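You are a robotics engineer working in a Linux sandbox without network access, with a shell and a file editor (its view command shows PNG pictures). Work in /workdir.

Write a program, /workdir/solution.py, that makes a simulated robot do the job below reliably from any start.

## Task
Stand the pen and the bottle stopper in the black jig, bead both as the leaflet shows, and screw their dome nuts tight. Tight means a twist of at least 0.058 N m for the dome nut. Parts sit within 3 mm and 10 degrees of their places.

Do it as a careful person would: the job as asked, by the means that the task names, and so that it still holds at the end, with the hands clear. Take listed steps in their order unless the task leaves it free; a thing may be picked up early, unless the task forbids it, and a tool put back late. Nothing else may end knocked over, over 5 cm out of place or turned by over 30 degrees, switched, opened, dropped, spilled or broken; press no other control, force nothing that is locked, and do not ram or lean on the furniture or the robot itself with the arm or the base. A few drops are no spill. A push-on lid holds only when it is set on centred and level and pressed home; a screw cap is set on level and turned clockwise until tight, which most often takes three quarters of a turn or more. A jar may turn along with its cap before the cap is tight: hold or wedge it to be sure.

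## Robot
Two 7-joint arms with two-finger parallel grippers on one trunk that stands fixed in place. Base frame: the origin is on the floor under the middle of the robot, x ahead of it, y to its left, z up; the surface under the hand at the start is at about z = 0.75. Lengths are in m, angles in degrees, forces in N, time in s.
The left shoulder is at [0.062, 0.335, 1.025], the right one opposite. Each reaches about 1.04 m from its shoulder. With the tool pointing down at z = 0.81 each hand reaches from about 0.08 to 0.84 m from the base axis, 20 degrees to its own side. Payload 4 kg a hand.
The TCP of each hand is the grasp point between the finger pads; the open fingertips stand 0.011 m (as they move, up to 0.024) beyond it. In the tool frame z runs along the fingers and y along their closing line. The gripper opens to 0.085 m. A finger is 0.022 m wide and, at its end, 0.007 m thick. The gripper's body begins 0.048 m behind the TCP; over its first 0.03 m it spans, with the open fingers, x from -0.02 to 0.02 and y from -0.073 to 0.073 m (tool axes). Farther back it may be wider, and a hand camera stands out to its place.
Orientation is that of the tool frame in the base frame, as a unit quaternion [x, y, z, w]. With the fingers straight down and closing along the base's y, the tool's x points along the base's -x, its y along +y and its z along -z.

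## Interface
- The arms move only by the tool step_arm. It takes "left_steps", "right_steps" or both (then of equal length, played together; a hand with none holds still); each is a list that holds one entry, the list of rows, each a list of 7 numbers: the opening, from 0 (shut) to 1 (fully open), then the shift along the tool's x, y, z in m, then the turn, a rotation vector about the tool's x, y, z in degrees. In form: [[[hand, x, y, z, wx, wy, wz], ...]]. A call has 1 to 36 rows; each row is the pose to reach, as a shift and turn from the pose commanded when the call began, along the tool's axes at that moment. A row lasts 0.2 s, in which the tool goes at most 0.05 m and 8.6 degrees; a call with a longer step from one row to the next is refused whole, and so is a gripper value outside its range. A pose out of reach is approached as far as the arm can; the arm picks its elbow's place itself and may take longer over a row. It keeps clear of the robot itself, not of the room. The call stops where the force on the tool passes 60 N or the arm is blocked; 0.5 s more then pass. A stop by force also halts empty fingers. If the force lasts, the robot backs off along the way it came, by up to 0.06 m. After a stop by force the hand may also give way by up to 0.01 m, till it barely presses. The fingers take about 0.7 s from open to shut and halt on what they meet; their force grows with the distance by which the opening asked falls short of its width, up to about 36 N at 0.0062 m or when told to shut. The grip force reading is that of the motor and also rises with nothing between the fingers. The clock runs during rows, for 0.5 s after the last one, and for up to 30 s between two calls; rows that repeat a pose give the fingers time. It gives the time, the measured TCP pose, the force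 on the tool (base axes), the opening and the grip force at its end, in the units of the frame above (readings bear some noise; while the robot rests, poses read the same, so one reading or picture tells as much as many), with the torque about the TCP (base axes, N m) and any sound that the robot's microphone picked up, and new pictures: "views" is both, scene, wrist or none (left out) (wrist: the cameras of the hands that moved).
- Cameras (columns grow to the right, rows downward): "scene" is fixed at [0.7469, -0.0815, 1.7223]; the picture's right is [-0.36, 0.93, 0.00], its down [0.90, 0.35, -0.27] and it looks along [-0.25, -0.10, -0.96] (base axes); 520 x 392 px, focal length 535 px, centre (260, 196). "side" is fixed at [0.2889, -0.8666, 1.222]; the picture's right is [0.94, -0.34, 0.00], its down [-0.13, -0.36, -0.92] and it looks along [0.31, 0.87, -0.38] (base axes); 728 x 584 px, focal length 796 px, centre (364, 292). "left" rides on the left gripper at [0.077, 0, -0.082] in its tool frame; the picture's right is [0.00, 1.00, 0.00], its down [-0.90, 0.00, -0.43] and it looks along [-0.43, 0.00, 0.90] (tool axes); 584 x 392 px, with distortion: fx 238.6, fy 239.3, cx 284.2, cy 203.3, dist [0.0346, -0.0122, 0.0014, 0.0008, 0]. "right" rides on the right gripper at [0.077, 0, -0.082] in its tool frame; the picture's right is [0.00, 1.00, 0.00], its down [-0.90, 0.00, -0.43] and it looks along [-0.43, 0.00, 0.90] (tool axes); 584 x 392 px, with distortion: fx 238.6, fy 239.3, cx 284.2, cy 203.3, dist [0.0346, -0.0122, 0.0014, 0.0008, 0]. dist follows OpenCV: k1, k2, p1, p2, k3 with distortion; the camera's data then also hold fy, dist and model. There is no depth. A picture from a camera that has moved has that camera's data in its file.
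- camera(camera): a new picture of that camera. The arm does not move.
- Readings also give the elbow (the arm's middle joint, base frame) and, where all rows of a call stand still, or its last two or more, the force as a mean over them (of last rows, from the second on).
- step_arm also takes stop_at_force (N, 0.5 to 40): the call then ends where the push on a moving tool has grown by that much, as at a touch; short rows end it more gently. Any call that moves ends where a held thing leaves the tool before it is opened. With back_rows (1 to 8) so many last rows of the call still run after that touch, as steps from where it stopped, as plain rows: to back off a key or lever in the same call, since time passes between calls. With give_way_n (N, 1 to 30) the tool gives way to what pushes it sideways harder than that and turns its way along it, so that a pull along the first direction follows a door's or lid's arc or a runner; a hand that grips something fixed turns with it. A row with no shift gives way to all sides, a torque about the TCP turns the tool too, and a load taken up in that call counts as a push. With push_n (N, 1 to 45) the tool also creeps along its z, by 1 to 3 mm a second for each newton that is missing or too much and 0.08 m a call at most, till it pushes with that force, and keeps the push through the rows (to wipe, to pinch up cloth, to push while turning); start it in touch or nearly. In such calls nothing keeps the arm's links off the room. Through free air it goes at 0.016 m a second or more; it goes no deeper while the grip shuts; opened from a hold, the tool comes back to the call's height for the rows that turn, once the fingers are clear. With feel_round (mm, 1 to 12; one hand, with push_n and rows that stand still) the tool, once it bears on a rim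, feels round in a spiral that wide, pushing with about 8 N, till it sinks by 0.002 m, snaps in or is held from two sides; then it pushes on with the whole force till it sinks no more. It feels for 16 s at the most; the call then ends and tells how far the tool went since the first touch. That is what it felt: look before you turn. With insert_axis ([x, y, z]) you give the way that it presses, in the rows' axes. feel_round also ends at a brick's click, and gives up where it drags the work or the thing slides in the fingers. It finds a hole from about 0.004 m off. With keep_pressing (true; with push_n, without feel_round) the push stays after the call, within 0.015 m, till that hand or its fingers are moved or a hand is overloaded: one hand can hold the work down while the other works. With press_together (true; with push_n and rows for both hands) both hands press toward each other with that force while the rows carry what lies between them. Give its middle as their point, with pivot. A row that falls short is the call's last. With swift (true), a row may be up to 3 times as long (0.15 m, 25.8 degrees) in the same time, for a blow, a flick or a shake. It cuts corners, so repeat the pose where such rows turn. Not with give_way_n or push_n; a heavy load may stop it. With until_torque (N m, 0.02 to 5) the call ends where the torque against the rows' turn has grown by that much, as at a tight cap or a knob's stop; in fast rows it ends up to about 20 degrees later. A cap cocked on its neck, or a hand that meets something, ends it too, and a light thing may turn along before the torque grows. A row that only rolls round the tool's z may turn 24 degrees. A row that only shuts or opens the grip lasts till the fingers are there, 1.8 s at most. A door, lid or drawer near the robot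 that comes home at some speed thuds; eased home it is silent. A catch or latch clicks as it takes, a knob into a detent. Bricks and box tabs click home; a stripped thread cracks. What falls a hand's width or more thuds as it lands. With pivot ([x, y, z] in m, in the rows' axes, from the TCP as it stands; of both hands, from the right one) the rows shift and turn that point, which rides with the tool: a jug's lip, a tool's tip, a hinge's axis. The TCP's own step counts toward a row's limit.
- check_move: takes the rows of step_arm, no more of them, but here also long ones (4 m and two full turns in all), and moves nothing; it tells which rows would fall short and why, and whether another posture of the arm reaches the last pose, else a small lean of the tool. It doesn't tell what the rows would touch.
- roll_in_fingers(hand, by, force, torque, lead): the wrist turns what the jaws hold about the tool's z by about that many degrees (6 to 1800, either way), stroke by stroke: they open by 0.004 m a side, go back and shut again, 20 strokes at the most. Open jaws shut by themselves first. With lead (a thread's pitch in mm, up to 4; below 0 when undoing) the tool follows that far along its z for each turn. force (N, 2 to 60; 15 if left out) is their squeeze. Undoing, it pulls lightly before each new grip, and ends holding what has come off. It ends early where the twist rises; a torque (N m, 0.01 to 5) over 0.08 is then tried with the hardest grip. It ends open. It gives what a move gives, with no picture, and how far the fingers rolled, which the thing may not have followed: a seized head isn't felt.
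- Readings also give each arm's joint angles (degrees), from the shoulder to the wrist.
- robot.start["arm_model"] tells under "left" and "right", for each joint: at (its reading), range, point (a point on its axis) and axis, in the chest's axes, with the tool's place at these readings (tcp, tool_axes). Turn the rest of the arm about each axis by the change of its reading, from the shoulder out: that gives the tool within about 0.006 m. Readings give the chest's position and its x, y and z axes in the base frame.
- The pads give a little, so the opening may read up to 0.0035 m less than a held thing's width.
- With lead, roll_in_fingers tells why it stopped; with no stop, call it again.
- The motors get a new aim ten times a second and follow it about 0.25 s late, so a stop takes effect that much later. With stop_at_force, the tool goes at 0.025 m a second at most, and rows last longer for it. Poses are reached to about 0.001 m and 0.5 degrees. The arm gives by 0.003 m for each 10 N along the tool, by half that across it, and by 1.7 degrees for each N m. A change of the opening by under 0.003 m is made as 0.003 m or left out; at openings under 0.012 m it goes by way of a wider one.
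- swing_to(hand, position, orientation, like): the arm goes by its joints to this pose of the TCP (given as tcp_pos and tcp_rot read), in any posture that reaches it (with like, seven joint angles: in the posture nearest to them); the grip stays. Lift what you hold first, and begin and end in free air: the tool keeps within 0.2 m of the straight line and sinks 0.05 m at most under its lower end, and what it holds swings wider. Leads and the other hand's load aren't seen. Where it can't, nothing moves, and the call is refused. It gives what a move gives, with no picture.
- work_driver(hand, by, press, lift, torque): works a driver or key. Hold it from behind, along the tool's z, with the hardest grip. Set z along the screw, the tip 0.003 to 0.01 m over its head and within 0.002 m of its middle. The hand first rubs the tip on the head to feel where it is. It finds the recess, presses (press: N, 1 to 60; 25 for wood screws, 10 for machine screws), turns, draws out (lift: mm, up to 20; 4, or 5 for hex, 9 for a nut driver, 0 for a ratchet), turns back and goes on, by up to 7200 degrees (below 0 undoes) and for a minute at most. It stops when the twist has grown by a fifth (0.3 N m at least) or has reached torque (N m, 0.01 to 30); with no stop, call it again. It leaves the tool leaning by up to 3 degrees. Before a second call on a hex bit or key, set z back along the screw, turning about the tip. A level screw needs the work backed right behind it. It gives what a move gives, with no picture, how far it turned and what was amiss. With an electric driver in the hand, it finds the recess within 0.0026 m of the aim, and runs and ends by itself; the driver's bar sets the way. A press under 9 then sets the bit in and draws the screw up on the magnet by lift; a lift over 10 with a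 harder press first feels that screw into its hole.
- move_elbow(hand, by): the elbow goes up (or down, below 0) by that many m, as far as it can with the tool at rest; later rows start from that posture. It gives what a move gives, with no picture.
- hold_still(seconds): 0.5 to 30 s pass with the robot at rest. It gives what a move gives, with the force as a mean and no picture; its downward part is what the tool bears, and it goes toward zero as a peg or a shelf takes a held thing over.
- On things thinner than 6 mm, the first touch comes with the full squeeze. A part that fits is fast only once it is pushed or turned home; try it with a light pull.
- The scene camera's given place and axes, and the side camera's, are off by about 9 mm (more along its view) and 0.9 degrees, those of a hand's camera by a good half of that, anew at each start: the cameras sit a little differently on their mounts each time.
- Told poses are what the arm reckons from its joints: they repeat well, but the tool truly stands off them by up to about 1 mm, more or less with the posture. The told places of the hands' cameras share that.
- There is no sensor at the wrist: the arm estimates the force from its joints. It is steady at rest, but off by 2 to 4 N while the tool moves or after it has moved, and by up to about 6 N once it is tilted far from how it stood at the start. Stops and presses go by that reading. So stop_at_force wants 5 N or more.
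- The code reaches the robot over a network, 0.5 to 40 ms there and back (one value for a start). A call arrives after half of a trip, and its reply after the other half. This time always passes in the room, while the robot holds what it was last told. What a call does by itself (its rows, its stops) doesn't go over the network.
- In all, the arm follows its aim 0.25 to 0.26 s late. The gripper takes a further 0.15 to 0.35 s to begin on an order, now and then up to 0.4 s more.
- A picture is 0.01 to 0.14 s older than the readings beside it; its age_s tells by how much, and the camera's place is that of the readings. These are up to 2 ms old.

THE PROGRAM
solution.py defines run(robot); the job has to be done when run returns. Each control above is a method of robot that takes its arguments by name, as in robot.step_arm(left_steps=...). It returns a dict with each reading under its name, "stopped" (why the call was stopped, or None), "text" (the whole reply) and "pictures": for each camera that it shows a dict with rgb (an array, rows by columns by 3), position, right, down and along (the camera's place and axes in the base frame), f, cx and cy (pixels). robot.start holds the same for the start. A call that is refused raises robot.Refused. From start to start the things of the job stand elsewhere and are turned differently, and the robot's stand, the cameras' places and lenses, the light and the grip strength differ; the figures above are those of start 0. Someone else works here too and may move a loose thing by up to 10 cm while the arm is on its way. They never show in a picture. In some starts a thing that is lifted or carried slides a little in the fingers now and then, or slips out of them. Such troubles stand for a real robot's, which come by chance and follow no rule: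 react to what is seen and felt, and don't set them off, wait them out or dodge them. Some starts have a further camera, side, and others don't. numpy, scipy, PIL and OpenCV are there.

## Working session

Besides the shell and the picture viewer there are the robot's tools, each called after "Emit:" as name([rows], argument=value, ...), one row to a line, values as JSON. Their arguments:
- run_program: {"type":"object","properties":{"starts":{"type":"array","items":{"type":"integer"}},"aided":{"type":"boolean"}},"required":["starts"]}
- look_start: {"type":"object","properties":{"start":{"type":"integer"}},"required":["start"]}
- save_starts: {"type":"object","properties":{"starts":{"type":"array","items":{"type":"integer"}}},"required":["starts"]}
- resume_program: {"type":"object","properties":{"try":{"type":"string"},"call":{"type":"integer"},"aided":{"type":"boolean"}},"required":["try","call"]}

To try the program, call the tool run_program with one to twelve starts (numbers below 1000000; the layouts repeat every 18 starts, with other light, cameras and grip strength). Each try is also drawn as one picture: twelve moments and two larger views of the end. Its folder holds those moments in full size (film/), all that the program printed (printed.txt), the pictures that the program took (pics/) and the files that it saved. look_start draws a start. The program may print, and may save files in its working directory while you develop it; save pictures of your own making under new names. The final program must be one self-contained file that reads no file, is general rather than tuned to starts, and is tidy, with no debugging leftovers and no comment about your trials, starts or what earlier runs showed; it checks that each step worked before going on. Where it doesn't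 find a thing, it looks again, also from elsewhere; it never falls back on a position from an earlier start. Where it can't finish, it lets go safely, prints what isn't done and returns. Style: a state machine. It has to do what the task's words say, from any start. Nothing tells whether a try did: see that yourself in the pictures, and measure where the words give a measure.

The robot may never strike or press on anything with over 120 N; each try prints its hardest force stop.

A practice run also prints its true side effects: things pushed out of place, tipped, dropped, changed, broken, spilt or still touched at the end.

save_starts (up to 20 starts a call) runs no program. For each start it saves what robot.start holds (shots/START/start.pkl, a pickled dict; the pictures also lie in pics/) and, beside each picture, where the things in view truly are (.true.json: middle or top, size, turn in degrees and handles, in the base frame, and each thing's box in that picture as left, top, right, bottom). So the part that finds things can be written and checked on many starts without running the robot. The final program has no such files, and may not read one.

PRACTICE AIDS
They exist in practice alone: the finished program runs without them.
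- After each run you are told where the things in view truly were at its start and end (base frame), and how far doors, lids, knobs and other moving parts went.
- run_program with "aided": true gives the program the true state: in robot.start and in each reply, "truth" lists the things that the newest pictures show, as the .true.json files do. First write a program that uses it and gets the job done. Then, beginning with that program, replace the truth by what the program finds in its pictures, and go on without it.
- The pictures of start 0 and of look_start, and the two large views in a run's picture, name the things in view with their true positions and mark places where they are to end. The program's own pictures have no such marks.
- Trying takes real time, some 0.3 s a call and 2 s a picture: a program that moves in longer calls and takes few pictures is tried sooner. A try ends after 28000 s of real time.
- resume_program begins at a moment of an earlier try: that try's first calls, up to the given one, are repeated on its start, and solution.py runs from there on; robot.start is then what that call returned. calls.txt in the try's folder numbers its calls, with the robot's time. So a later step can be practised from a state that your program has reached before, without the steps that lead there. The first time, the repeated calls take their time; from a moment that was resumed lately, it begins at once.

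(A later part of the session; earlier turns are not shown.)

```bash
cd /workdir && cat src/b_arm.py
```

```text
class Trouble(Exception):
    """Something that keeps a step from being done."""


class Link:
    """The robot together with its latest readings."""

    def __init__(self, robot):
        self.robot, self.readings = robot, robot.start

    def call(self, control, **arguments):
        try:
            self.readings = getattr(self.robot, control)(**arguments)
        except self.robot.Refused as refusal:
            raise Trouble(f"{control} was refused: {refusal}") from refusal
        return self.readings

    def picture(self, camera):
        return self.robot.camera(camera=camera)["pictures"][camera]


class Arm:
    """One arm with its gripper and camera."""

    MARGIN = 8.0

    def __init__(self, link, bench, name):
        self.link, self.bench, self.name, self.partner = link, bench, name, None
        self.chain = Chain(link.robot.start, name)
        self.opening = min(self.width, STROKE)
        picture = link.robot.start["pictures"][name]
        self.mount = Pose(camera_frame(picture, self.pose.p).local(picture["position"]), np.eye(3))
        self.home = Pose(at(self.chain.shoulder + [0.36, 0.065 * self.chain.side, 0], CRUISE + 0.05), lean(0, 20))

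    def reading(self, key):
        return self.link.readings[f"{self.name}_{key}"]

    @property
    def pose(self):
        return Pose(np.array(self.reading("tcp_pos"), float), Rotation.from_quat(self.reading("tcp_rot")).as_matrix())

    @property
    def joints(self):
        return np.array(self.reading("joint angles"), float)

    @property
    def width(self):
        return self.reading("gripper_width")

    @property
    def waiting(self):
        return self.pose.near(self.home, 0.01, 5)

    def heading(self, place):
        return bearing(place - self.chain.shoulder)

    def balls(self):
        """Centres and radii of balls that stand for the hand and the forearm."""
        hand, (elbow, wrist) = hand_balls(self.width), self.chain.forward(self.joints)[1][[3, 5]]
        return np.vstack([self.pose.world(hand[:, :3]), np.linspace(elbow, wrist, 7)]), np.r_[hand[:, 3], [0.05] * 7]

    def look(self, depth=np.inf):
        """A view that is blind where an arm, nearer than that depth, is in the way."""
        view = View(self.link.picture(self.name), self.mount, self.pose)
        eye = view.pose.p
        return view.covered(circle(centre, centre - eye, radius) for arm in (self, self.partner)
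                            for centre, radius in zip(*arm.balls()) if np.linalg.norm(centre - eye) < depth)

    def play(self, rows, **options):
        """Run the rows; False if the arm was stopped."""
        rows = [[self.opening / STROKE, *map(float, row)] for row in rows]
        return not self.link.call("step_arm", **{f"{self.name}_steps": [rows]}, **options)["stopped"]

    def glide(self, poses, step, **options):
        """Go through the poses in straight lines; False if the arm was stopped on the way."""
        ahead = trace([self.pose, *poses], step)
        while ahead:
            origin, rows = self.pose, []
            ahead[:1] = origin.towards(ahead[0], step + 0.002, 8.4)
            while ahead and len(rows) < 35 and (not rows or np.linalg.norm(rows[-1][3:]) < 165):
                pose = ahead.pop(0)
                rows.append(np.r_[origin.local(pose.p), rotvec(origin.R.T @ pose.R)])
            if not self.play(rows + rows[-1:], **options):
                return False
            if not self.pose.near(pose, 0.012, 4):
                raise Trouble(f"the {self.name} arm falls short of its aim")
        return True

    def move(self, *poses, step=0.045):
        if not self.glide(poses, step):
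            raise Trouble(f"the {self.name} arm was stopped: {self.link.readings['stopped']}")

    def settle(self, *poses):
        """Move through the poses and take out what error is left at the last."""
        self.move(*poses, step=0.02)
        if not self.pose.near(poses[-1], 0.6 * MM, 1):
            self.move(poses[-1])

    def feel(self, pose, force=6):
        """Move gently towards the pose; True if something was touched on the way."""
        way = unit(pose.p - self.pose.p)
        return not self.glide([pose], 0.002, stop_at_force=force) or (pose.p - self.pose.p) @ way > 1.2 * MM

    def grip(self, opening):
        self.opening = opening
        self.play([np.zeros(6)] * 2)
        return self.width

    def swing_ways(self, last):
        """Ways by the joints to a posture: drawn in more and more, with the wrist turned on the way, first or last."""
        first = self.joints
        for out, back in sorted(product((0, 0.08, 0.16), repeat=2), key=sum):
            a, b = self.chain.drawn_in(first, out), self.chain.drawn_in(last, back)
            if min(self.sweep_gap(first, a), self.sweep_gap(b, last)) > 0.01:
                for middle in ((a + b) / 2, np.r_[a[:4], b[4:]], np.r_[b[:4], a[4:]]):
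                    if min(self.sweep_gap(a, middle), self.sweep_gap(middle, b)) > 0.04:
                        yield a, middle, b, last

    def swing(self, last):
        """Change to a posture with the hand kept clear; False if that can't be done."""
        for joints in next(self.swing_ways(last), ()):
            if np.abs(joints - self.joints).max() > 7:
                for like in np.linspace(self.joints, joints, 2 + int(np.abs(joints - self.joints).max() / 75))[1:]:
                    self.swing_straight(like)
        return np.abs(last - self.joints).max() < 25 and self.pose.near(self.chain.forward(last)[0], 0.04, 10)

    def swing_straight(self, joints):
        pose, stopped = self.chain.forward(joints)[0], None
        with suppress(Trouble):
            stopped = self.link.call("swing_to", hand=self.name, position=pose.p.tolist(), like=joints.tolist(),
                                     orientation=Rotation.from_matrix(pose.R).as_quat().tolist())["stopped"]
        if stopped:
            raise Trouble(f"the {self.name} arm was stopped: {stopped}")

    def high(self, pose, height=CRUISE):
        """The pose lifted to a height, and drawn back as far as it takes to be within reach."""
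        pose = pose.raised_to(max(height, pose.p[2]))
        back = -unit(flat(self.chain.wrist(pose)))
        for distance in np.arange(0, 0.25, 0.005):
            if self.chain.slack(pose.moved(back * distance)) > 0.002:
                return pose.moved(back * distance)
        return pose

    def postures(self, path):
        """Postures at the path's first pose from which the rest can be followed, the easiest first."""
        if min(map(self.chain.slack, path)) < 0:
            return []
        found = []
        for swivel, flip in product((35, 50, 20, 65), (1, -1)):
            joints = self.chain.posture(path[0], swivel, flip)
            if self.chain.margin(joints) > self.MARGIN and self.chain.can_follow(joints, path[1:], self.MARGIN):
                margin = min(map(self.chain.margin, self.chain.course(joints, path[1:])))
                found.append((np.abs(joints - self.joints).max() / 10 - min(margin, 25), joints))
        return [joints for _, joints in sorted(found, key=lambda pair: pair[0])]

    def gap(self, poses):
        """The least gap between this hand, at these poses, and the bench or the other arm."""
        balls, (others, radii) = hand_balls(self.opening), self.partner.balls()
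        gaps = [np.linalg.norm(pose.world(balls[:, :3])[:, None] - others, axis=2) - radii - balls[:, 3:] for pose in poses]
        return min(self.bench.clearance(poses, self.opening), np.min(gaps))

    def sweep_gap(self, first, last):
        return self.gap([self.chain.forward(joints)[0] for joints in np.linspace(first, last, 14)])

    def can_glide(self, lift, path):
        return (lift.gap_to(path[0])[1] < 140 and self.gap(trace([lift, path[0]], 0.03)) > 0.01
                and self.chain.can_follow(self.joints, [lift, *path], self.MARGIN))

    def travel(self, route, onward=()):
        """Go through free air to the route's first pose and along it, in a posture fit for what follows as well."""
        path = [*route, *onward]
        for by_way_of_home in (False, True):
            if by_way_of_home:
                self.retire()
            lift = self.high(self.pose)
            if self.can_glide(lift, path):
                return self.move(lift, *route)
            self.rise()
            if any(self.swing(joints) for joints in self.postures(path)):
                return self.move(*route)
        raise Trouble(f"the {self.name} arm finds no way to its place")

    def rise(self):
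        if self.pose.p[2] < CRUISE - 0.003:
            self.move(self.high(self.pose))

    def retire(self):
        """Go to the waiting place at the arm's own side."""
        if self.waiting:
            return
        if self.can_glide(self.high(self.pose), [self.home]):
            return self.move(self.high(self.pose), self.home)
        self.rise()
        if not any(self.swing(self.chain.posture(self.home, swivel, 1)) for swivel in (35, 50, 20)):
            raise Trouble(f"the {self.name} arm can't get to its waiting place")


# ---------------------------------------------------------------- what is known of the bench


@dataclass(eq=False)
class Thing:
    """A part as it was seen: the middle of its foot or point, and the way its axis runs from there."""
    kind: str
    base: np.ndarray
    axis: np.ndarray = field(default_factory=lambda: EZ)
    score: float = 0.0

    @property
    def shape(self):
        return SHAPES[self.kind]

    @property
    def middle(self):
        return self.base + self.axis * self.shape.length / 2

    @property
    def upright(self):
        return self.axis[2] > 0.95

    def moved(self, shift):
        return replace(self, base=self.base + shift)

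    def pivoted(self, centre, axis, degrees):
        R = turn(axis, degrees)
        return replace(self, base=centre + R @ (self.base - centre), axis=R @ self.axis)

    def inside(self, frame):
        """The same part, given in a frame."""
        return replace(self, base=frame.local(self.base), axis=self.axis @ frame.R)

    def outside(self, frame):
        return replace(self, base=frame.world(self.base), axis=frame.R @ self.axis)

    def balls(self):
        """Balls (x, y, z, radius) along its axis."""
        return np.array([(*(self.base + self.axis * s * MM), r * MM) for piece in self.shape.pieces
                         for s, r in np.linspace(piece[0], piece[-1], 7)])

    def columns(self):
        """Upright cylinders (x, y, radius, top) that cover it."""
        if self.kind in BEADS:
            return [(*self.middle[:2], self.shape.width / 2, self.middle[2] + self.shape.width / 2)]
        return [(x, y, max(r, 0.005), z + r) for x, y, z, r in self.balls()]


@dataclass(eq=False)
class Post:
    """A socket of the jig and what stands in it."""
    name: str
    place: np.ndarray = None
    stands: bool = False
    beads: list = field(default_factory=list)
    tight: bool = False

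    @property
    def socket(self):
        return SOCKETS[self.name]

    @property
    def tip(self):
        return self.socket.foot + SHAPES[self.name].length

    @property
    def seat(self):
        """Height at which the next bead comes to rest."""
        return self.socket.seat + sum(SHAPES[kind].length for kind in self.beads)

    @property
    def missing(self):
        """The parts that are still to be put here, in their order."""
        return [self.name] * (not self.stands) + list(LEAFLET[self.name][len(self.beads):])

    def columns(self):
        columns = [(self.socket.radius, self.socket.top)]
        if self.stands:
            columns += [(SHAPES[self.name].width / 2 + MM, self.socket.seat), (0.004, self.tip)]
        if self.beads:
            columns += [(0.011, self.seat + 0.005)]
        return [(*self.place[:2], radius, top) for radius, top in columns]


class Bench:
    """The tray, the jig on it and the loose parts."""

    def __init__(self):
        self.tray = self.jig = None
        self.posts = {name: Post(name) for name in SOCKETS}
        self.loose = []
        self.rests = {}

    def set_jig(self, frame):
        self.jig = frame
        for post in self.posts.values():
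            post.place = frame.world([0, post.socket.side, 0])

    def note_rests(self, thing):
        """A pen or stopper that lies level and high shows where its rests are."""
        if thing.kind not in self.rests and abs(thing.middle[2] - RESTED) < MM:
            across = np.cross(thing.axis, EZ) * thing.shape.width / 5
            self.rests[thing.kind] = [(*(thing.base + thing.axis * s + across * k)[:2], 0.005, RESTED + 0.003)
                                      for s, k in product(SOCKETS[thing.kind].rests, range(-2, 3))]

    def ground(self, points):
        """Height of the plate, the mat or the table under the points."""
        def over(frame, half):
            return (np.abs(frame.local(points)[..., :2]) < half).all(-1)
        return np.select([over(self.jig, PLATE), over(self.tray, TRAY)], [PLATE_TOP, MAT], TABLE)

    def columns(self, without=()):
        """Upright cylinders (x, y, radius, top) that cover all that stands about."""
        columns = [column for thing in [*self.posts.values(), *self.loose] if thing not in without
                   for column in thing.columns()]
        return columns + [column for rest in self.rests.values() for column in rest]

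    def clearance(self, poses, opening, without=(), load=None):
        """The least gap between a hand at these poses, with its load, and what stands about.

        The fingertips and the load may touch down.
        """
        balls = np.vstack([hand_balls(opening), load.balls()]) if load else hand_balls(opening)
        centres = np.concatenate([pose.world(balls[:, :3]) for pose in poses])
        radii, soft = np.tile(balls[:, 3], len(poses)), np.tile(balls[:, 2] > -0.025, len(poses))
        if self.jig is None:
            return (centres[:, 2] - radii).min() - MAT - 0.07
        backdrop = TRAY[0] + np.minimum(0.41 * (centres[:, 2] - TABLE), 0.085) - self.tray.local(centres)[:, 0]
        ground = centres[:, 2] - self.ground(centres) + 0.02 * soft
        x, y, radius, top = np.array(self.columns(without)).reshape(-1, 4, 1).swapaxes(0, 1)
        aside, above = np.hypot(centres[:, 0] - x, centres[:, 1] - y) - radius, centres[:, 2] - top
        gaps = np.hypot(np.maximum(aside, 0), np.maximum(above, 0)) + np.minimum(np.maximum(aside, above), 0)
        return (np.vstack([backdrop, ground, gaps]) - radii).min()
```

```bash
cd /workdir && cat src/c_vision.py
```

```text
# ---------------------------------------------------------------- pictures and outlines

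DARK, ANY, BRIGHT = 1, 0, -1  # how the inside of an outline compares with what lies round it


def blur(image, sigma):
    return cv2.GaussianBlur(image, (0, 0), sigma)


def sample(image, pixels):
    """The image's values at these pixels; zero outside it."""
    grid = np.asarray(pixels, np.float32).reshape(-1, pixels.shape[-2], 2)
    return cv2.remap(image, grid, None, cv2.INTER_LINEAR).reshape(pixels.shape[:-1] + image.shape[2:])


def camera_frame(picture, origin):
    axes = np.array([picture[key] for key in ("right", "down", "along")], float).T
    return Pose(origin, Rotation.from_matrix(axes).as_matrix())


class View:
    """A picture of a hand's camera, freed of distortion.

    The camera's mount is given in a frame at the TCP that has the camera's told axes.
    """

    def __init__(self, picture, mount, hand):
        self.told, self.mount, self.hand = camera_frame(picture, hand.p), mount, hand
        self.lens = np.array([[picture["f"], 0, picture["cx"]], [0, picture.get("fy", picture["f"]), picture["cy"]],
                              [0, 0, 1]], float)
        size = picture["rgb"].shape[1::-1]
        maps = cv2.initUndistortRectifyMap(self.lens, np.array(picture.get("dist", [0.0] * 5)), None, self.lens, size,
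                                           cv2.CV_32FC1)
        self.colour = cv2.remap(picture["rgb"], *maps, cv2.INTER_CUBIC, borderMode=cv2.BORDER_REPLICATE).astype(np.float32)
        self.edges = self.all_edges = self.edge_field()
        self.blurred = {}
        self.free = np.ones(size[::-1], np.float32)

    def edge_field(self):
        """For each pixel: the strength of an edge by its doubled angle, and by the way in which it gets brighter."""
        smooth = blur(np.sqrt(self.colour + 8), 0.6)
        gx, gy = cv2.Scharr(smooth, -1, 1, 0) / 32, cv2.Scharr(smooth, -1, 0, 1) / 32
        energy = (gx ** 2 + gy ** 2).sum(2) + 1e-9
        strength = np.log1p(energy / max(4 * np.median(energy), 0.03))
        either = np.dstack([(gx ** 2 - gy ** 2).sum(2), (2 * gx * gy).sum(2)]) * (strength / energy)[..., None]
        signed = np.dstack([gx.sum(2), gy.sum(2)]) * (strength / np.sqrt(3 * energy))[..., None]
        return np.dstack([either, signed]).astype(np.float32)

    def blurred_edges(self, sigma):
        if sigma not in self.blurred:
            self.blurred[sigma] = blur(self.edges, sigma) if sigma else self.edges
        return self.blurred[sigma]

    def covered(self, clouds):
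        """The same view, blind where the bodies that these clouds of points span are in the way."""
        view = copy(self)
        view.free, view.blurred = self.free.copy(), {}
        for cloud in clouds:
            if self.homogeneous(cloud)[:, 2].min() > 0.02:
                hull = cv2.convexHull(np.int32(np.round(self.project(cloud))))
                cv2.fillConvexPoly(view.free, hull, 0)
                cv2.polylines(view.free, [hull], True, 0, 5)
        view.edges = self.all_edges * view.free[..., None]
        return view

    def shifted(self, shift):
        view = copy(self)
        view.told = self.told.moved(shift)
        return view

    def from_hand(self):
        """The same view in the tool frame, with the fingers and what they hold in sight."""
        view = copy(self)
        view.told = Pose(np.zeros(3), self.hand.R.T @ self.told.R)
        view.edges, view.blurred = self.all_edges, {}
        return view

    @property
    def pose(self):
        return Pose(self.told.world(self.mount.p), self.told.R @ self.mount.R)

    def homogeneous(self, points):
        return self.pose.local(points) @ self.lens.T

    def project(self, points):
        h = self.homogeneous(points)
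        return h[..., :2] / np.maximum(h[..., 2:], 0.01)

    def on_level(self, pixels, height):
        """Where the rays through these pixels come to that height."""
        pose = self.pose
        rays = np.insert(pixels, 2, 1, axis=-1) @ np.linalg.inv(self.lens).T @ pose.R.T
        return pose.p + rays * ((height - pose.p[2]) / rays[..., 2])[..., None]

    def scale(self, point):
        """The length that a pixel spans at this point."""
        return max(self.homogeneous(point)[2], 0.01) / self.lens[0, 0]

    def shows(self, points):
        return sample(self.free, self.project(np.atleast_2d(points))) > 0.5

    def shows_well(self, spot):
        """Whether a bead at this spot would be seen whole, and from above."""
        return angle_between(self.pose.p - spot, EZ) < 50 and self.shows(circle(spot, EZ, 0.008)).all()


@dataclass
class Solid:
    """A convex body: points that span it, and rims on it. Its outline and each rim have a weight and a shade."""
    cloud: np.ndarray
    rims: list = field(default_factory=list)
    weight: float = 1.0
    shade: int = ANY


UNIT_CIRCLE = np.array([turn(EZ, angle) @ EX for angle in range(0, 360, 10)])


def circle(centre, axis, radius):
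    return centre + radius * UNIT_CIRCLE @ align(EZ, unit(axis)).T


def rectangle(frame, half, height):
    return frame.world([[x * half[0], y * half[1], height] for x, y in ((1, 1), (-1, 1), (-1, -1), (1, -1))])


def revolved(view, shape, base, axis):
    """A shape's pieces as solids, the nearest first."""
    eye, ring, solids = (view.pose.p - base) @ axis, circle(0, axis, MM), []
    for piece in sorted(shape.pieces, key=lambda piece: abs((piece[0][0] + piece[-1][0]) * MM / 2 - eye)):
        rings = [base + axis * s * MM + ring * r for s, r in piece]
        solid = Solid(np.concatenate(rings))
        for end, way in ((0, -1), (-1, 1)):
            if way * (eye - piece[end][0] * MM) > 0:
                solid.rims.append((rings[end], 0.4, ANY))
                if shape.bore and (way < 0 or not shape.capped):
                    solid.rims.append((rings[end].mean(0) + ring * shape.bore, 2.0, DARK))
        solids.append(solid)
    return solids


def within(polygon, pixels, margin):
    """Which pixels lie so far inside a convex polygon."""
    sides = np.roll(polygon, -1, 0) - polygon
    inward = np.c_[-sides[:, 1], sides[:, 0]] / (np.linalg.norm(sides, axis=1)[:, None] + 1e-9)
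    inward *= np.sign(((polygon.mean(0) - polygon) * inward).sum(1))[:, None]
    return (pixels @ inward.T - (polygon * inward).sum(1) > margin).all(1)


def outline(view, solids, spacing=1.5):
    """Points on the visible edges of solids that hide one another in their order, with weights for the edge field."""
    points, weights, hulls = [], [], []
    for solid in solids:
        pixels = view.project(solid.cloud)
        corners = cv2.convexHull(pixels.astype(np.float32), returnPoints=False)[:, 0]
        for loop, weight, shade in [(solid.cloud[corners], solid.weight, solid.shade), *solid.rims]:
            loop = np.vstack([loop, loop[:1]])
            run = np.r_[0, np.cumsum(np.linalg.norm(np.diff(view.project(loop), axis=0), axis=1))]
            stations = np.linspace(0, run[-1], int(np.clip(run[-1] / spacing, 10, 300)), endpoint=False)
            spots = np.stack([np.interp(stations, run, loop[:, k]) for k in range(3)], 1)
            seen = view.project(spots)
            along = np.roll(seen, -1, 0) - np.roll(seen, 1, 0)
            out = np.c_[along[:, 1], -along[:, 0]] / (np.linalg.norm(along, axis=1)[:, None] + 1e-9)
            x, y = (out * np.sign(((seen - seen.mean(0)) * out).sum())).T
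            keep = np.full(len(spots), weight > 0)
            for hull in hulls:
                keep &= ~within(hull, seen, -0.5)
            points.append(spots[keep])
            either = shade == ANY
            weights.append(weight * np.c_[either * (x * x - y * y), either * 2 * x * y, shade * x, shade * y][keep])
        hulls.append(pixels[corners])
    return np.concatenate(points), np.concatenate(weights)


def fit(views, solids, ways, reach, spacing=1.5, cells=4000, refine=True):
    """Move the solids along the ways, by up to the reach, till their outline lies best on the edges in the views.

    solids(view) gives the solids. A way is a direction, or a function that gives one for each point.
    The result is how far they moved along each way, and the mean strength of the edges under the outline.
    """
    traces, total, pixel = [], 1e-9, np.inf
    for view in views:
        points, weights = outline(view, solids(view), spacing)
        start = view.homogeneous(points)
        rates = [view.homogeneous(points + (way(points) if callable(way) else way)) - start for way in ways]
        traces.append((view, start.astype(np.float32), np.float32(rates).reshape(len(ways), -1), np.float32(weights)))
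        total += np.linalg.norm(weights, axis=1).sum()
        pixel = min(pixel, view.scale(points.mean(0)))
    reach = np.broadcast_to(reach, len(ways)).astype(float)
    best, step = np.zeros(len(ways)), max(0.8 * pixel, (np.prod(2 * reach) / cells) ** (1 / len(ways)))
    while True:
        grid = best + np.array(list(product(*[np.arange(-n, n + 1) * step for n in np.round(reach / step)])))
        scores = np.zeros(len(grid))
        for (view, start, rates, weights), first in product(traces, range(0, len(grid), 1000)):
            h = start + (np.float32(grid[first:first + 1000]) @ rates).reshape(-1, *start.shape)
            edges = sample(view.blurred_edges(round(0.4 * step / pixel)), h[..., :2] / np.maximum(h[..., 2:], 0.01))
            scores[first:first + 1000] += edges.reshape(len(h), -1) @ weights.ravel()
        best = grid[scores.argmax()]
        if step < 0.15 * pixel or not refine:
            return best, scores.max() / total
        step /= 2.2
        reach = np.full(len(ways), 2 * step)


def spin(centre, axis, arm):
    """A way to move: a small turn, measured by how far it takes a point at arm's length."""
    return lambda points: np.cross(axis, points - centre) / arm


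# ---------------------------------------------------------------- finding the tray and the jig


def tray_solids(_, frame):
    return [Solid(rectangle(frame, TRAY, MAT - 0.001), [(rectangle(frame, np.subtract(TRAY, 0.006), MAT), 0.5, DARK)])]


def column_cloud(x, y, radius, top, bottom=MAT):
    return np.vstack([circle(np.array([x, y, z]), EZ, radius) for z in (top, bottom)])


def stack_solids(view, post, axis=EZ):
    """The beads of a standing part and what shows of its body above the socket."""
    socket, solids = post.socket, []
    point, height, sunk = at(post.place, socket.foot), socket.seat - socket.foot, (socket.top - socket.foot) / MM
    for kind in post.beads:
        if kind != "nut":
            solids = revolved(view, replace(SHAPES[kind], bore=0), point + axis * height, axis) + solids
            height += SHAPES[kind].length
    body = Shape(tuple(((max(a, sunk), r), end) for (a, r), end in SHAPES[post.name].pieces[:-1] if end[0] > sunk))
    return solids + revolved(view, body, point, axis)


def jig_solids(view, frame, posts, plate=1.0):
    """What stands in the jig, its sockets and, with that weight, its plate."""
    posts = [replace(post, place=frame.world([0, post.socket.side, 0])) for post in posts]
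    solids = []
    for post in sorted(posts, key=lambda post: np.linalg.norm(post.place - view.pose.p)):
        socket, top = post.socket, at(post.place, post.socket.top)
        rims = [(circle(top, EZ, socket.radius), 0.25, ANY)]
        if post.stands:
            solids += stack_solids(view, post)
        else:
            rims.append((circle(top, EZ, socket.bore), 3.0, DARK))
        solids.append(Solid(column_cloud(*top[:2], socket.radius, socket.top, PLATE_TOP), rims, 0.5))
    return solids + [Solid(np.vstack([rectangle(frame, PLATE, MAT), rectangle(frame, PLATE, PLATE_TOP)]), [], plate, DARK)]


def refine_frame(views, solids, frame, reach, arm):
    """Shift and turn a flat frame till the solids that it carries fit the views."""
    for reach in (reach, 0.002):
        (x, y, swing), score = fit(views, lambda view: solids(view, frame), [EX, EY, spin(frame.p, EZ, arm)], reach, 3)
        frame = Pose(frame.p + [x, y, 0], turn(EZ, np.degrees(swing / arm)) @ frame.R)
    return frame, score


def search_frame(view, solids, middle, reach, headings, arm):
    """The place and heading, within reach of the middle, at which the solids fit the view best."""
    found = []
    for heading in headings:
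        frame = Pose(flat(middle), turn(EZ, heading))
        shift, score = fit([view], lambda view: solids(view, frame), [EX, EY], reach, 8, refine=False)
        found.append((score, frame.moved([*shift, 0])))
    found.sort(key=lambda pair: -pair[0])
    return max((refine_frame([view], solids, frame, 0.012, arm) for _, frame in found[:4]), key=lambda pair: pair[1])


def find_tray(view):
    return search_frame(view, tray_solids, view.on_level(view.lens[:2, 2], MAT), 0.25, range(-40, 41, 4), TRAY[1])


def find_jig(views, bench, anywhere=False):
    """The jig, near its last place or anywhere on the tray."""
    def solids(view, frame):
        return jig_solids(view, frame, bench.posts.values())

    if anywhere:
        return search_frame(views[0], solids, bench.tray.p, (0.11, 0.2), range(0, 360, 10), PLATE[1])
    return refine_frame(views, solids, bench.jig, 0.006, PLATE[1])


def socket_filled(view, post, tray):
    """Whether a part fills a socket's mouth, which is otherwise nearly black."""
    mouth = circle(at(post.place, post.socket.top), EZ, post.socket.bore / 2)
    return tint(sample(view.colour, view.project(mouth)).mean(0), mat_colour(view, tray))[0] > -0.65


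# ---------------------------------------------------------------- finding loose parts


def part_solids(view, thing):
    solids = revolved(view, thing.shape, thing.base, thing.axis)
    if thing.shape.capped:
        # Of a chrome dome among light things little shows but the room that it mirrors.
        glint = thing.base + thing.axis * (thing.shape.length - thing.shape.width / 2) + EZ * 0.0027
        solids[0].weight = 0.4
        solids[0].rims.append((circle(glint, view.pose.p - glint, 0.0054), 1.0, BRIGHT))
    if thing.kind in LEAFLET:
        # The barrel shows better than the chrome at its ends.
        for solid in solids:
            solid.weight = 1.0 if np.linalg.norm(solid.cloud.mean(0) - barrel(thing)) < MM else 0.5
    return solids


def barrel(thing):
    """The middle of the coloured piece of a pen or stopper."""
    (first, _), (last, _) = thing.shape.pieces[1]
    return thing.base + thing.axis * (first + last) / 2 * MM


def level_grid(frame, half, height, step):
    x, y = np.meshgrid(np.arange(-half[0], half[0], step), np.arange(-half[1], half[1], step))
    return frame.world(np.stack([x, y, np.full_like(x, height)], -1))


def mat_colour(view, tray):
    spots = level_grid(tray, np.subtract(TRAY, 0.01), MAT, 0.008).reshape(-1, 3)
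    spots = spots[view.shows(spots)]
    return np.median(sample(view.colour, view.project(spots)), 0) if len(spots) else np.full(3, 150.0)


def tint(colour, mat):
    red, green, blue = np.moveaxis(np.log((np.maximum(colour, 0) + 8) / (mat + 8)), -1, 0)
    return np.stack([(red + green + blue) / 3, red - green, blue - green], -1)


def bead_tint(view, thing, mat):
    facing = view.pose.p - thing.middle
    spots = np.vstack([circle(thing.middle, facing, share * thing.shape.width / 2) for share in (0.5, 0.65, 0.8)])
    return tint(np.median(sample(view.colour, view.project(spots)), 0), mat)


def tint_error(seen, kind):
    return np.linalg.norm((seen - TINTS[kind]) * (0.4, 1, 1), axis=-1) / (0.2 + 0.25 * np.linalg.norm(TINTS[kind][1:]))


def resting(kind, middle, ground, axis):
    shape = SHAPES[kind]
    height = shape.length / 2 if axis[2] else shape.width / 2
    return Thing(kind, at(middle, ground + height) - axis * shape.length / 2, axis)


def identify(view, spot, ground, mat, axes):
    """The bead or nut, with one of these axes, that best accounts for what shows at a spot; or None."""
    colour = bead_tint(view, resting("white", spot, ground, EZ), mat)
    found = []
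    for kind, axis in product(BEADS, axes):
        if tint_error(colour, kind) < 3:
            thing = resting(kind, spot, ground, axis)
            shift, score = fit([view], lambda view: part_solids(view, thing), [EX, EY], 0.007)
            thing = thing.moved([*shift, 0])
            thing.score = score - 0.8 * tint_error(bead_tint(view, thing, mat), kind) ** 2
            found.append(thing)
    return max(found, key=lambda thing: thing.score, default=None)


def busy_spots(view, frame, half, height):
    """The places of an area round which a bead's worth of edges gathers, the busiest first."""
    grid = level_grid(frame, half, height, MM)
    strength = np.maximum(sample(np.linalg.norm(view.edges[..., :2], axis=2), view.project(grid)) - 0.7, 0)
    ringed = blur(strength, 5) - blur(strength, 12)
    peaks = (ringed == ndimage.maximum_filter(ringed, 17)) & (ringed > 0.08)
    return [spot for spot in grid[peaks][np.argsort(-ringed[peaks])] if view.shows_well(spot)]


def find_beads(view, tray):
    """The beads and nuts that stand on the mat."""
    mat = mat_colour(view, tray)
    spots = busy_spots(view, tray, np.subtract(TRAY, 0.008), MAT + 0.008)[:40]
    things = [identify(view, spot, MAT, mat, [EZ]) for spot in spots]
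    return [thing for thing in things if thing and thing.score > 1.3]


def coloured(view, thing, mat):
    """Whether a pen or stopper that lay so would have its own colour along its barrel."""
    (first, _), (last, _) = thing.shape.pieces[1]
    spots = thing.base + np.linspace(first + 2, last - 2, 15)[:, None] * MM * thing.axis
    return np.median(tint_error(tint(sample(view.colour, view.project(spots)), mat), thing.kind)) < 1.2


def find_lying(view, kind, tray):
    """A lying pen or stopper, found by the colour of its barrel and then by its outline; or None."""
    grid, mat = level_grid(tray, np.add(TRAY, 0.06), RESTED, MM), mat_colour(view, tray)
    alike = (tint_error(tint(sample(view.colour, view.project(grid)), mat), kind) < 0.9) & view.shows(grid)
    labels, _ = ndimage.label(ndimage.binary_opening(alike, np.ones((4, 4))))
    (first, radius), (last, _) = SHAPES[kind].pieces[1]
    found = []
    for label in 1 + np.flatnonzero(np.abs(np.log(np.bincount(labels.ravel())[1:] / ((last - first) * 2 * radius))) < 0.9):
        for heading in range(0, 360, 10):
            thing = Thing(kind, np.zeros(3), turn(EZ, heading) @ EX)
            thing = thing.moved(grid[labels == label].mean(0) - barrel(thing))
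            shift, thing.score = fit([view], lambda view: part_solids(view, thing), [EX, EY], 0.008, 3, refine=False)
            found.append(thing.moved([*shift, 0]))
    found = sorted((thing for thing in found if coloured(view, thing, mat)), key=lambda thing: -thing.score)
    found = [refine_long([view], thing, [EX, EY], [EZ], 0.006) for thing in found[:4]]
    return max((thing for thing in found if coloured(view, thing, mat)), key=lambda thing: thing.score, default=None)


def laid(views, thing, tray):
    """A pen or stopper as two views show it, on its rests or down on the mat; or None."""
    guesses = (replace(thing, base=at(thing.base, height)) for height in (RESTED, MAT + thing.shape.width / 2))
    found = [refine_long(views, guess, [EX, EY], [EZ], reach) for guess, reach in product(guesses, (0.004, 0.009))]
    found = [thing for thing in found if all(coloured(view, thing, mat_colour(view, tray)) for view in views)]
    return max((thing for thing in found if thing.score > 1.2), key=lambda thing: thing.score, default=None)


def refine_long(views, thing, directions, axes, reach):
    """Shift a pen or stopper along the directions and turn it about the axes till it fits the views."""
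    for reach in (reach, 0.002):
        pivot, arm = barrel(thing), 0.06
        ways = [*directions, *(spin(pivot, axis, arm) for axis in axes)]
        shifts, score = fit(views, lambda view: part_solids(view, thing), ways, reach, 2, 8000)
        for axis, shift in zip(axes, shifts[len(directions):]):
            thing = thing.pivoted(pivot, axis, np.degrees(shift / arm))
        thing = replace(thing.moved(shifts[:len(directions)] @ directions), score=score)
    return thing


# ---------------------------------------------------------------- the hand's camera, what it holds, and the rods

SIGHTING = 0.035              # the opening at which a camera is set right by its own fingers


def finger_solids(_):
    """The fingers in the tool frame; their near sides show a light strip beside the black pad."""
    def face(x, inner, outer):
        return np.array([[x, SIGHTING / 2 + y, z] for y, z in
                         ((inner, -0.0145), (inner, 0.0194), (outer, 0.0194), (outer, -0.0145))])

    body, strip, pad = np.vstack([face(PAD, 0, 0.0068), face(-PAD, 0, 0.0068)]), face(PAD, 0.0017, 0.0068), face(PAD, 0, 0.0017)
    return [Solid(body * side, [(strip * side, 0.7, BRIGHT), (pad * side, 0.7, DARK)]) for side in ((1, 1, 1), (1, -1, 1))]


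def calibrate(views, tray):
    """How a camera truly sits: so that the fingers show where they are, and each bead at one place in all views.

    Also gives how many sightings of beads agree with it.
    """
    def seat(x):
        for view in views:
            view.mount = Pose(place + x[:3] * MM, Rotation.from_rotvec(x[3:] / 10, degrees=True).as_matrix())

    def scatter():
        places = np.array([view.on_level(seen, heights) for view, seen in zip(views, pixels)])
        return (places[1:] - places[0])[..., :2] / MM

    def errors(x):
        seat(x)
        fingers = views[0].from_hand().pose.world(fingers_seen) @ sight / MM * (4, 4, 0.7)
        return np.r_[np.nan_to_num(scatter()).ravel() * 0.7, fingers, x / 30]

    place = views[0].mount.p
    seat(np.zeros(6))
    near = [view.from_hand() for view in views]
    line = unit(-near[0].pose.p)
    sight = np.array([np.cross(EY, line), EY, line]).T
    shift, _ = fit(near, finger_solids, sight.T, (0.013, 0.013, 0.028), cells=12000)
    fingers_seen = near[0].pose.local(sight @ shift)
    x = np.r_[-sight @ shift @ near[0].pose.R / MM, 0, 0, 0]
    seat(x)
    for tolerance in (2.0, 0.4):
        sights = [[thing for thing in find_beads(view, tray) if thing.kind != "nut"] for view in views]
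        heights = np.array([MAT + thing.shape.length for thing in sights[0]])
        pixels = np.full((len(views), len(heights), 2), np.nan)
        for (i, view), (j, first) in product(enumerate(views), enumerate(sights[0])):
            for thing in sights[i]:
                if thing.kind == first.kind and np.linalg.norm(thing.base - first.base) < 0.024:
                    pixels[i, j] = view.project(at(thing.base, heights[j]))
        x = least_squares(errors, x, loss="cauchy", f_scale=tolerance).x
        seat(x)
    return views[0].mount, np.sum(np.linalg.norm(scatter(), axis=-1) < 1.5)


def held_solids(view, thing):
    solids = revolved(view, thing.shape, thing.base, thing.axis)
    solids[0].rims = [(rim, 0.5 if shade else weight, ANY) for rim, weight, shade in solids[0].rims]
    return solids


def find_held(views, thing):
    """Where, in the tool frame, a bead or nut truly sits between the fingers."""
    views = [view.from_hand() for view in views]
    across, found = np.cross(EY, unit(thing.middle - views[0].pose.p)), []
    for tilt in range(-40, 41, 4):
        guess = thing.pivoted(thing.middle, EY, tilt)
        shift, score = fit(views, lambda view: held_solids(view, guess), [across, EY], (0.008, 0.001))
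        found.append(replace(guess.moved(shift @ [across, EY]), score=score - (tilt / 60) ** 2))
    return max(found, key=lambda thing: thing.score)


def registered(view, bench):
    """The view, shifted so that the jig shows where it is known to be; and how well the jig shows."""
    ways = view.pose.R.T[:2]
    shift, score = fit([view], lambda view: jig_solids(view, bench.jig, bench.posts.values(), 0.4), ways, 0.005)
    return view.shifted(-shift @ ways), score


def top_solids(view, post, axis):
    """The nut of a standing part or, while there is none, its bare rod with the glint on its tip."""
    point, length = at(post.place, post.socket.foot), SHAPES[post.name].length
    if "nut" in post.beads:
        return part_solids(view, Thing("nut", point + axis * (length - 0.004), axis))
    tip, rod = point + axis * (length - 0.001), Shape(((((post.seat - point[2]) / MM, 2), (length / MM, 2)),))
    return [Solid(circle(tip, view.pose.p - tip, 0.002), weight=3.0, shade=BRIGHT), *revolved(view, rod, point, axis)]


def find_post(views, post):
    """A standing part as it truly leans in its socket. One view alone doesn't show a lean towards it."""
    point, length = at(post.place, post.socket.foot), SHAPES[post.name].length
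    line = unit(flat(point - views[0].pose.p))
    leans = np.array([np.cross(EZ, line), line])[:len(views)]
    ways = [EZ, *(spin(point, np.cross(EZ, way), length) for way in leans)]
    shifts, score = fit(views, lambda view: top_solids(view, post, EZ) + stack_solids(view, post), ways,
                        [0.003] + [0.006] * len(leans))
    axis = unit(shifts[1:] @ leans + EZ * length)
    shift, _ = fit([view.shifted(-EZ * shifts[0]) for view in views], lambda view: top_solids(view, post, axis),
                   [EZ, *leans], [0.002] + [0.0012] * len(leans))
    return Thing(post.name, point + shift[1:] @ leans, axis, score)


def likeness(before, after, spot):
    """How alike two views are, from -1 to 1, at the pixels that show a spot in the first."""
    u, v = np.round(before.project(spot)).astype(int)
    patch, area = before.colour[v - 8:v + 9, u - 7:u + 8], after.colour[v - 9:v + 10, u - 9:u + 10]
    return cv2.matchTemplate(area, patch, cv2.TM_CCOEFF_NORMED).max()


def nut_gap(view, post):
    """The gap between a nut and the bead below it, in a view from the side."""
    ways = np.array([EZ, view.pose.R[:, 0]])
    shift, _ = fit([view], lambda view: stack_solids(view, post), ways, 0.006)
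    nut, foot = replace(NUT, bore=0), at(post.place, post.seat - NUT.length + 0.002) + shift @ ways
    return fit([view], lambda view: revolved(view, nut, foot, EZ), ways, (0.004, 0.002))[0][0] + 0.002


def proudness(view, part):
    """How far a standing part's collar shows above its place."""
    collar = Shape(part.shape.pieces[2:3])
    return fit([view], lambda view: revolved(view, collar, part.base + EZ * 0.005, part.axis), [EZ], 0.008)[0][0] + 0.005
```

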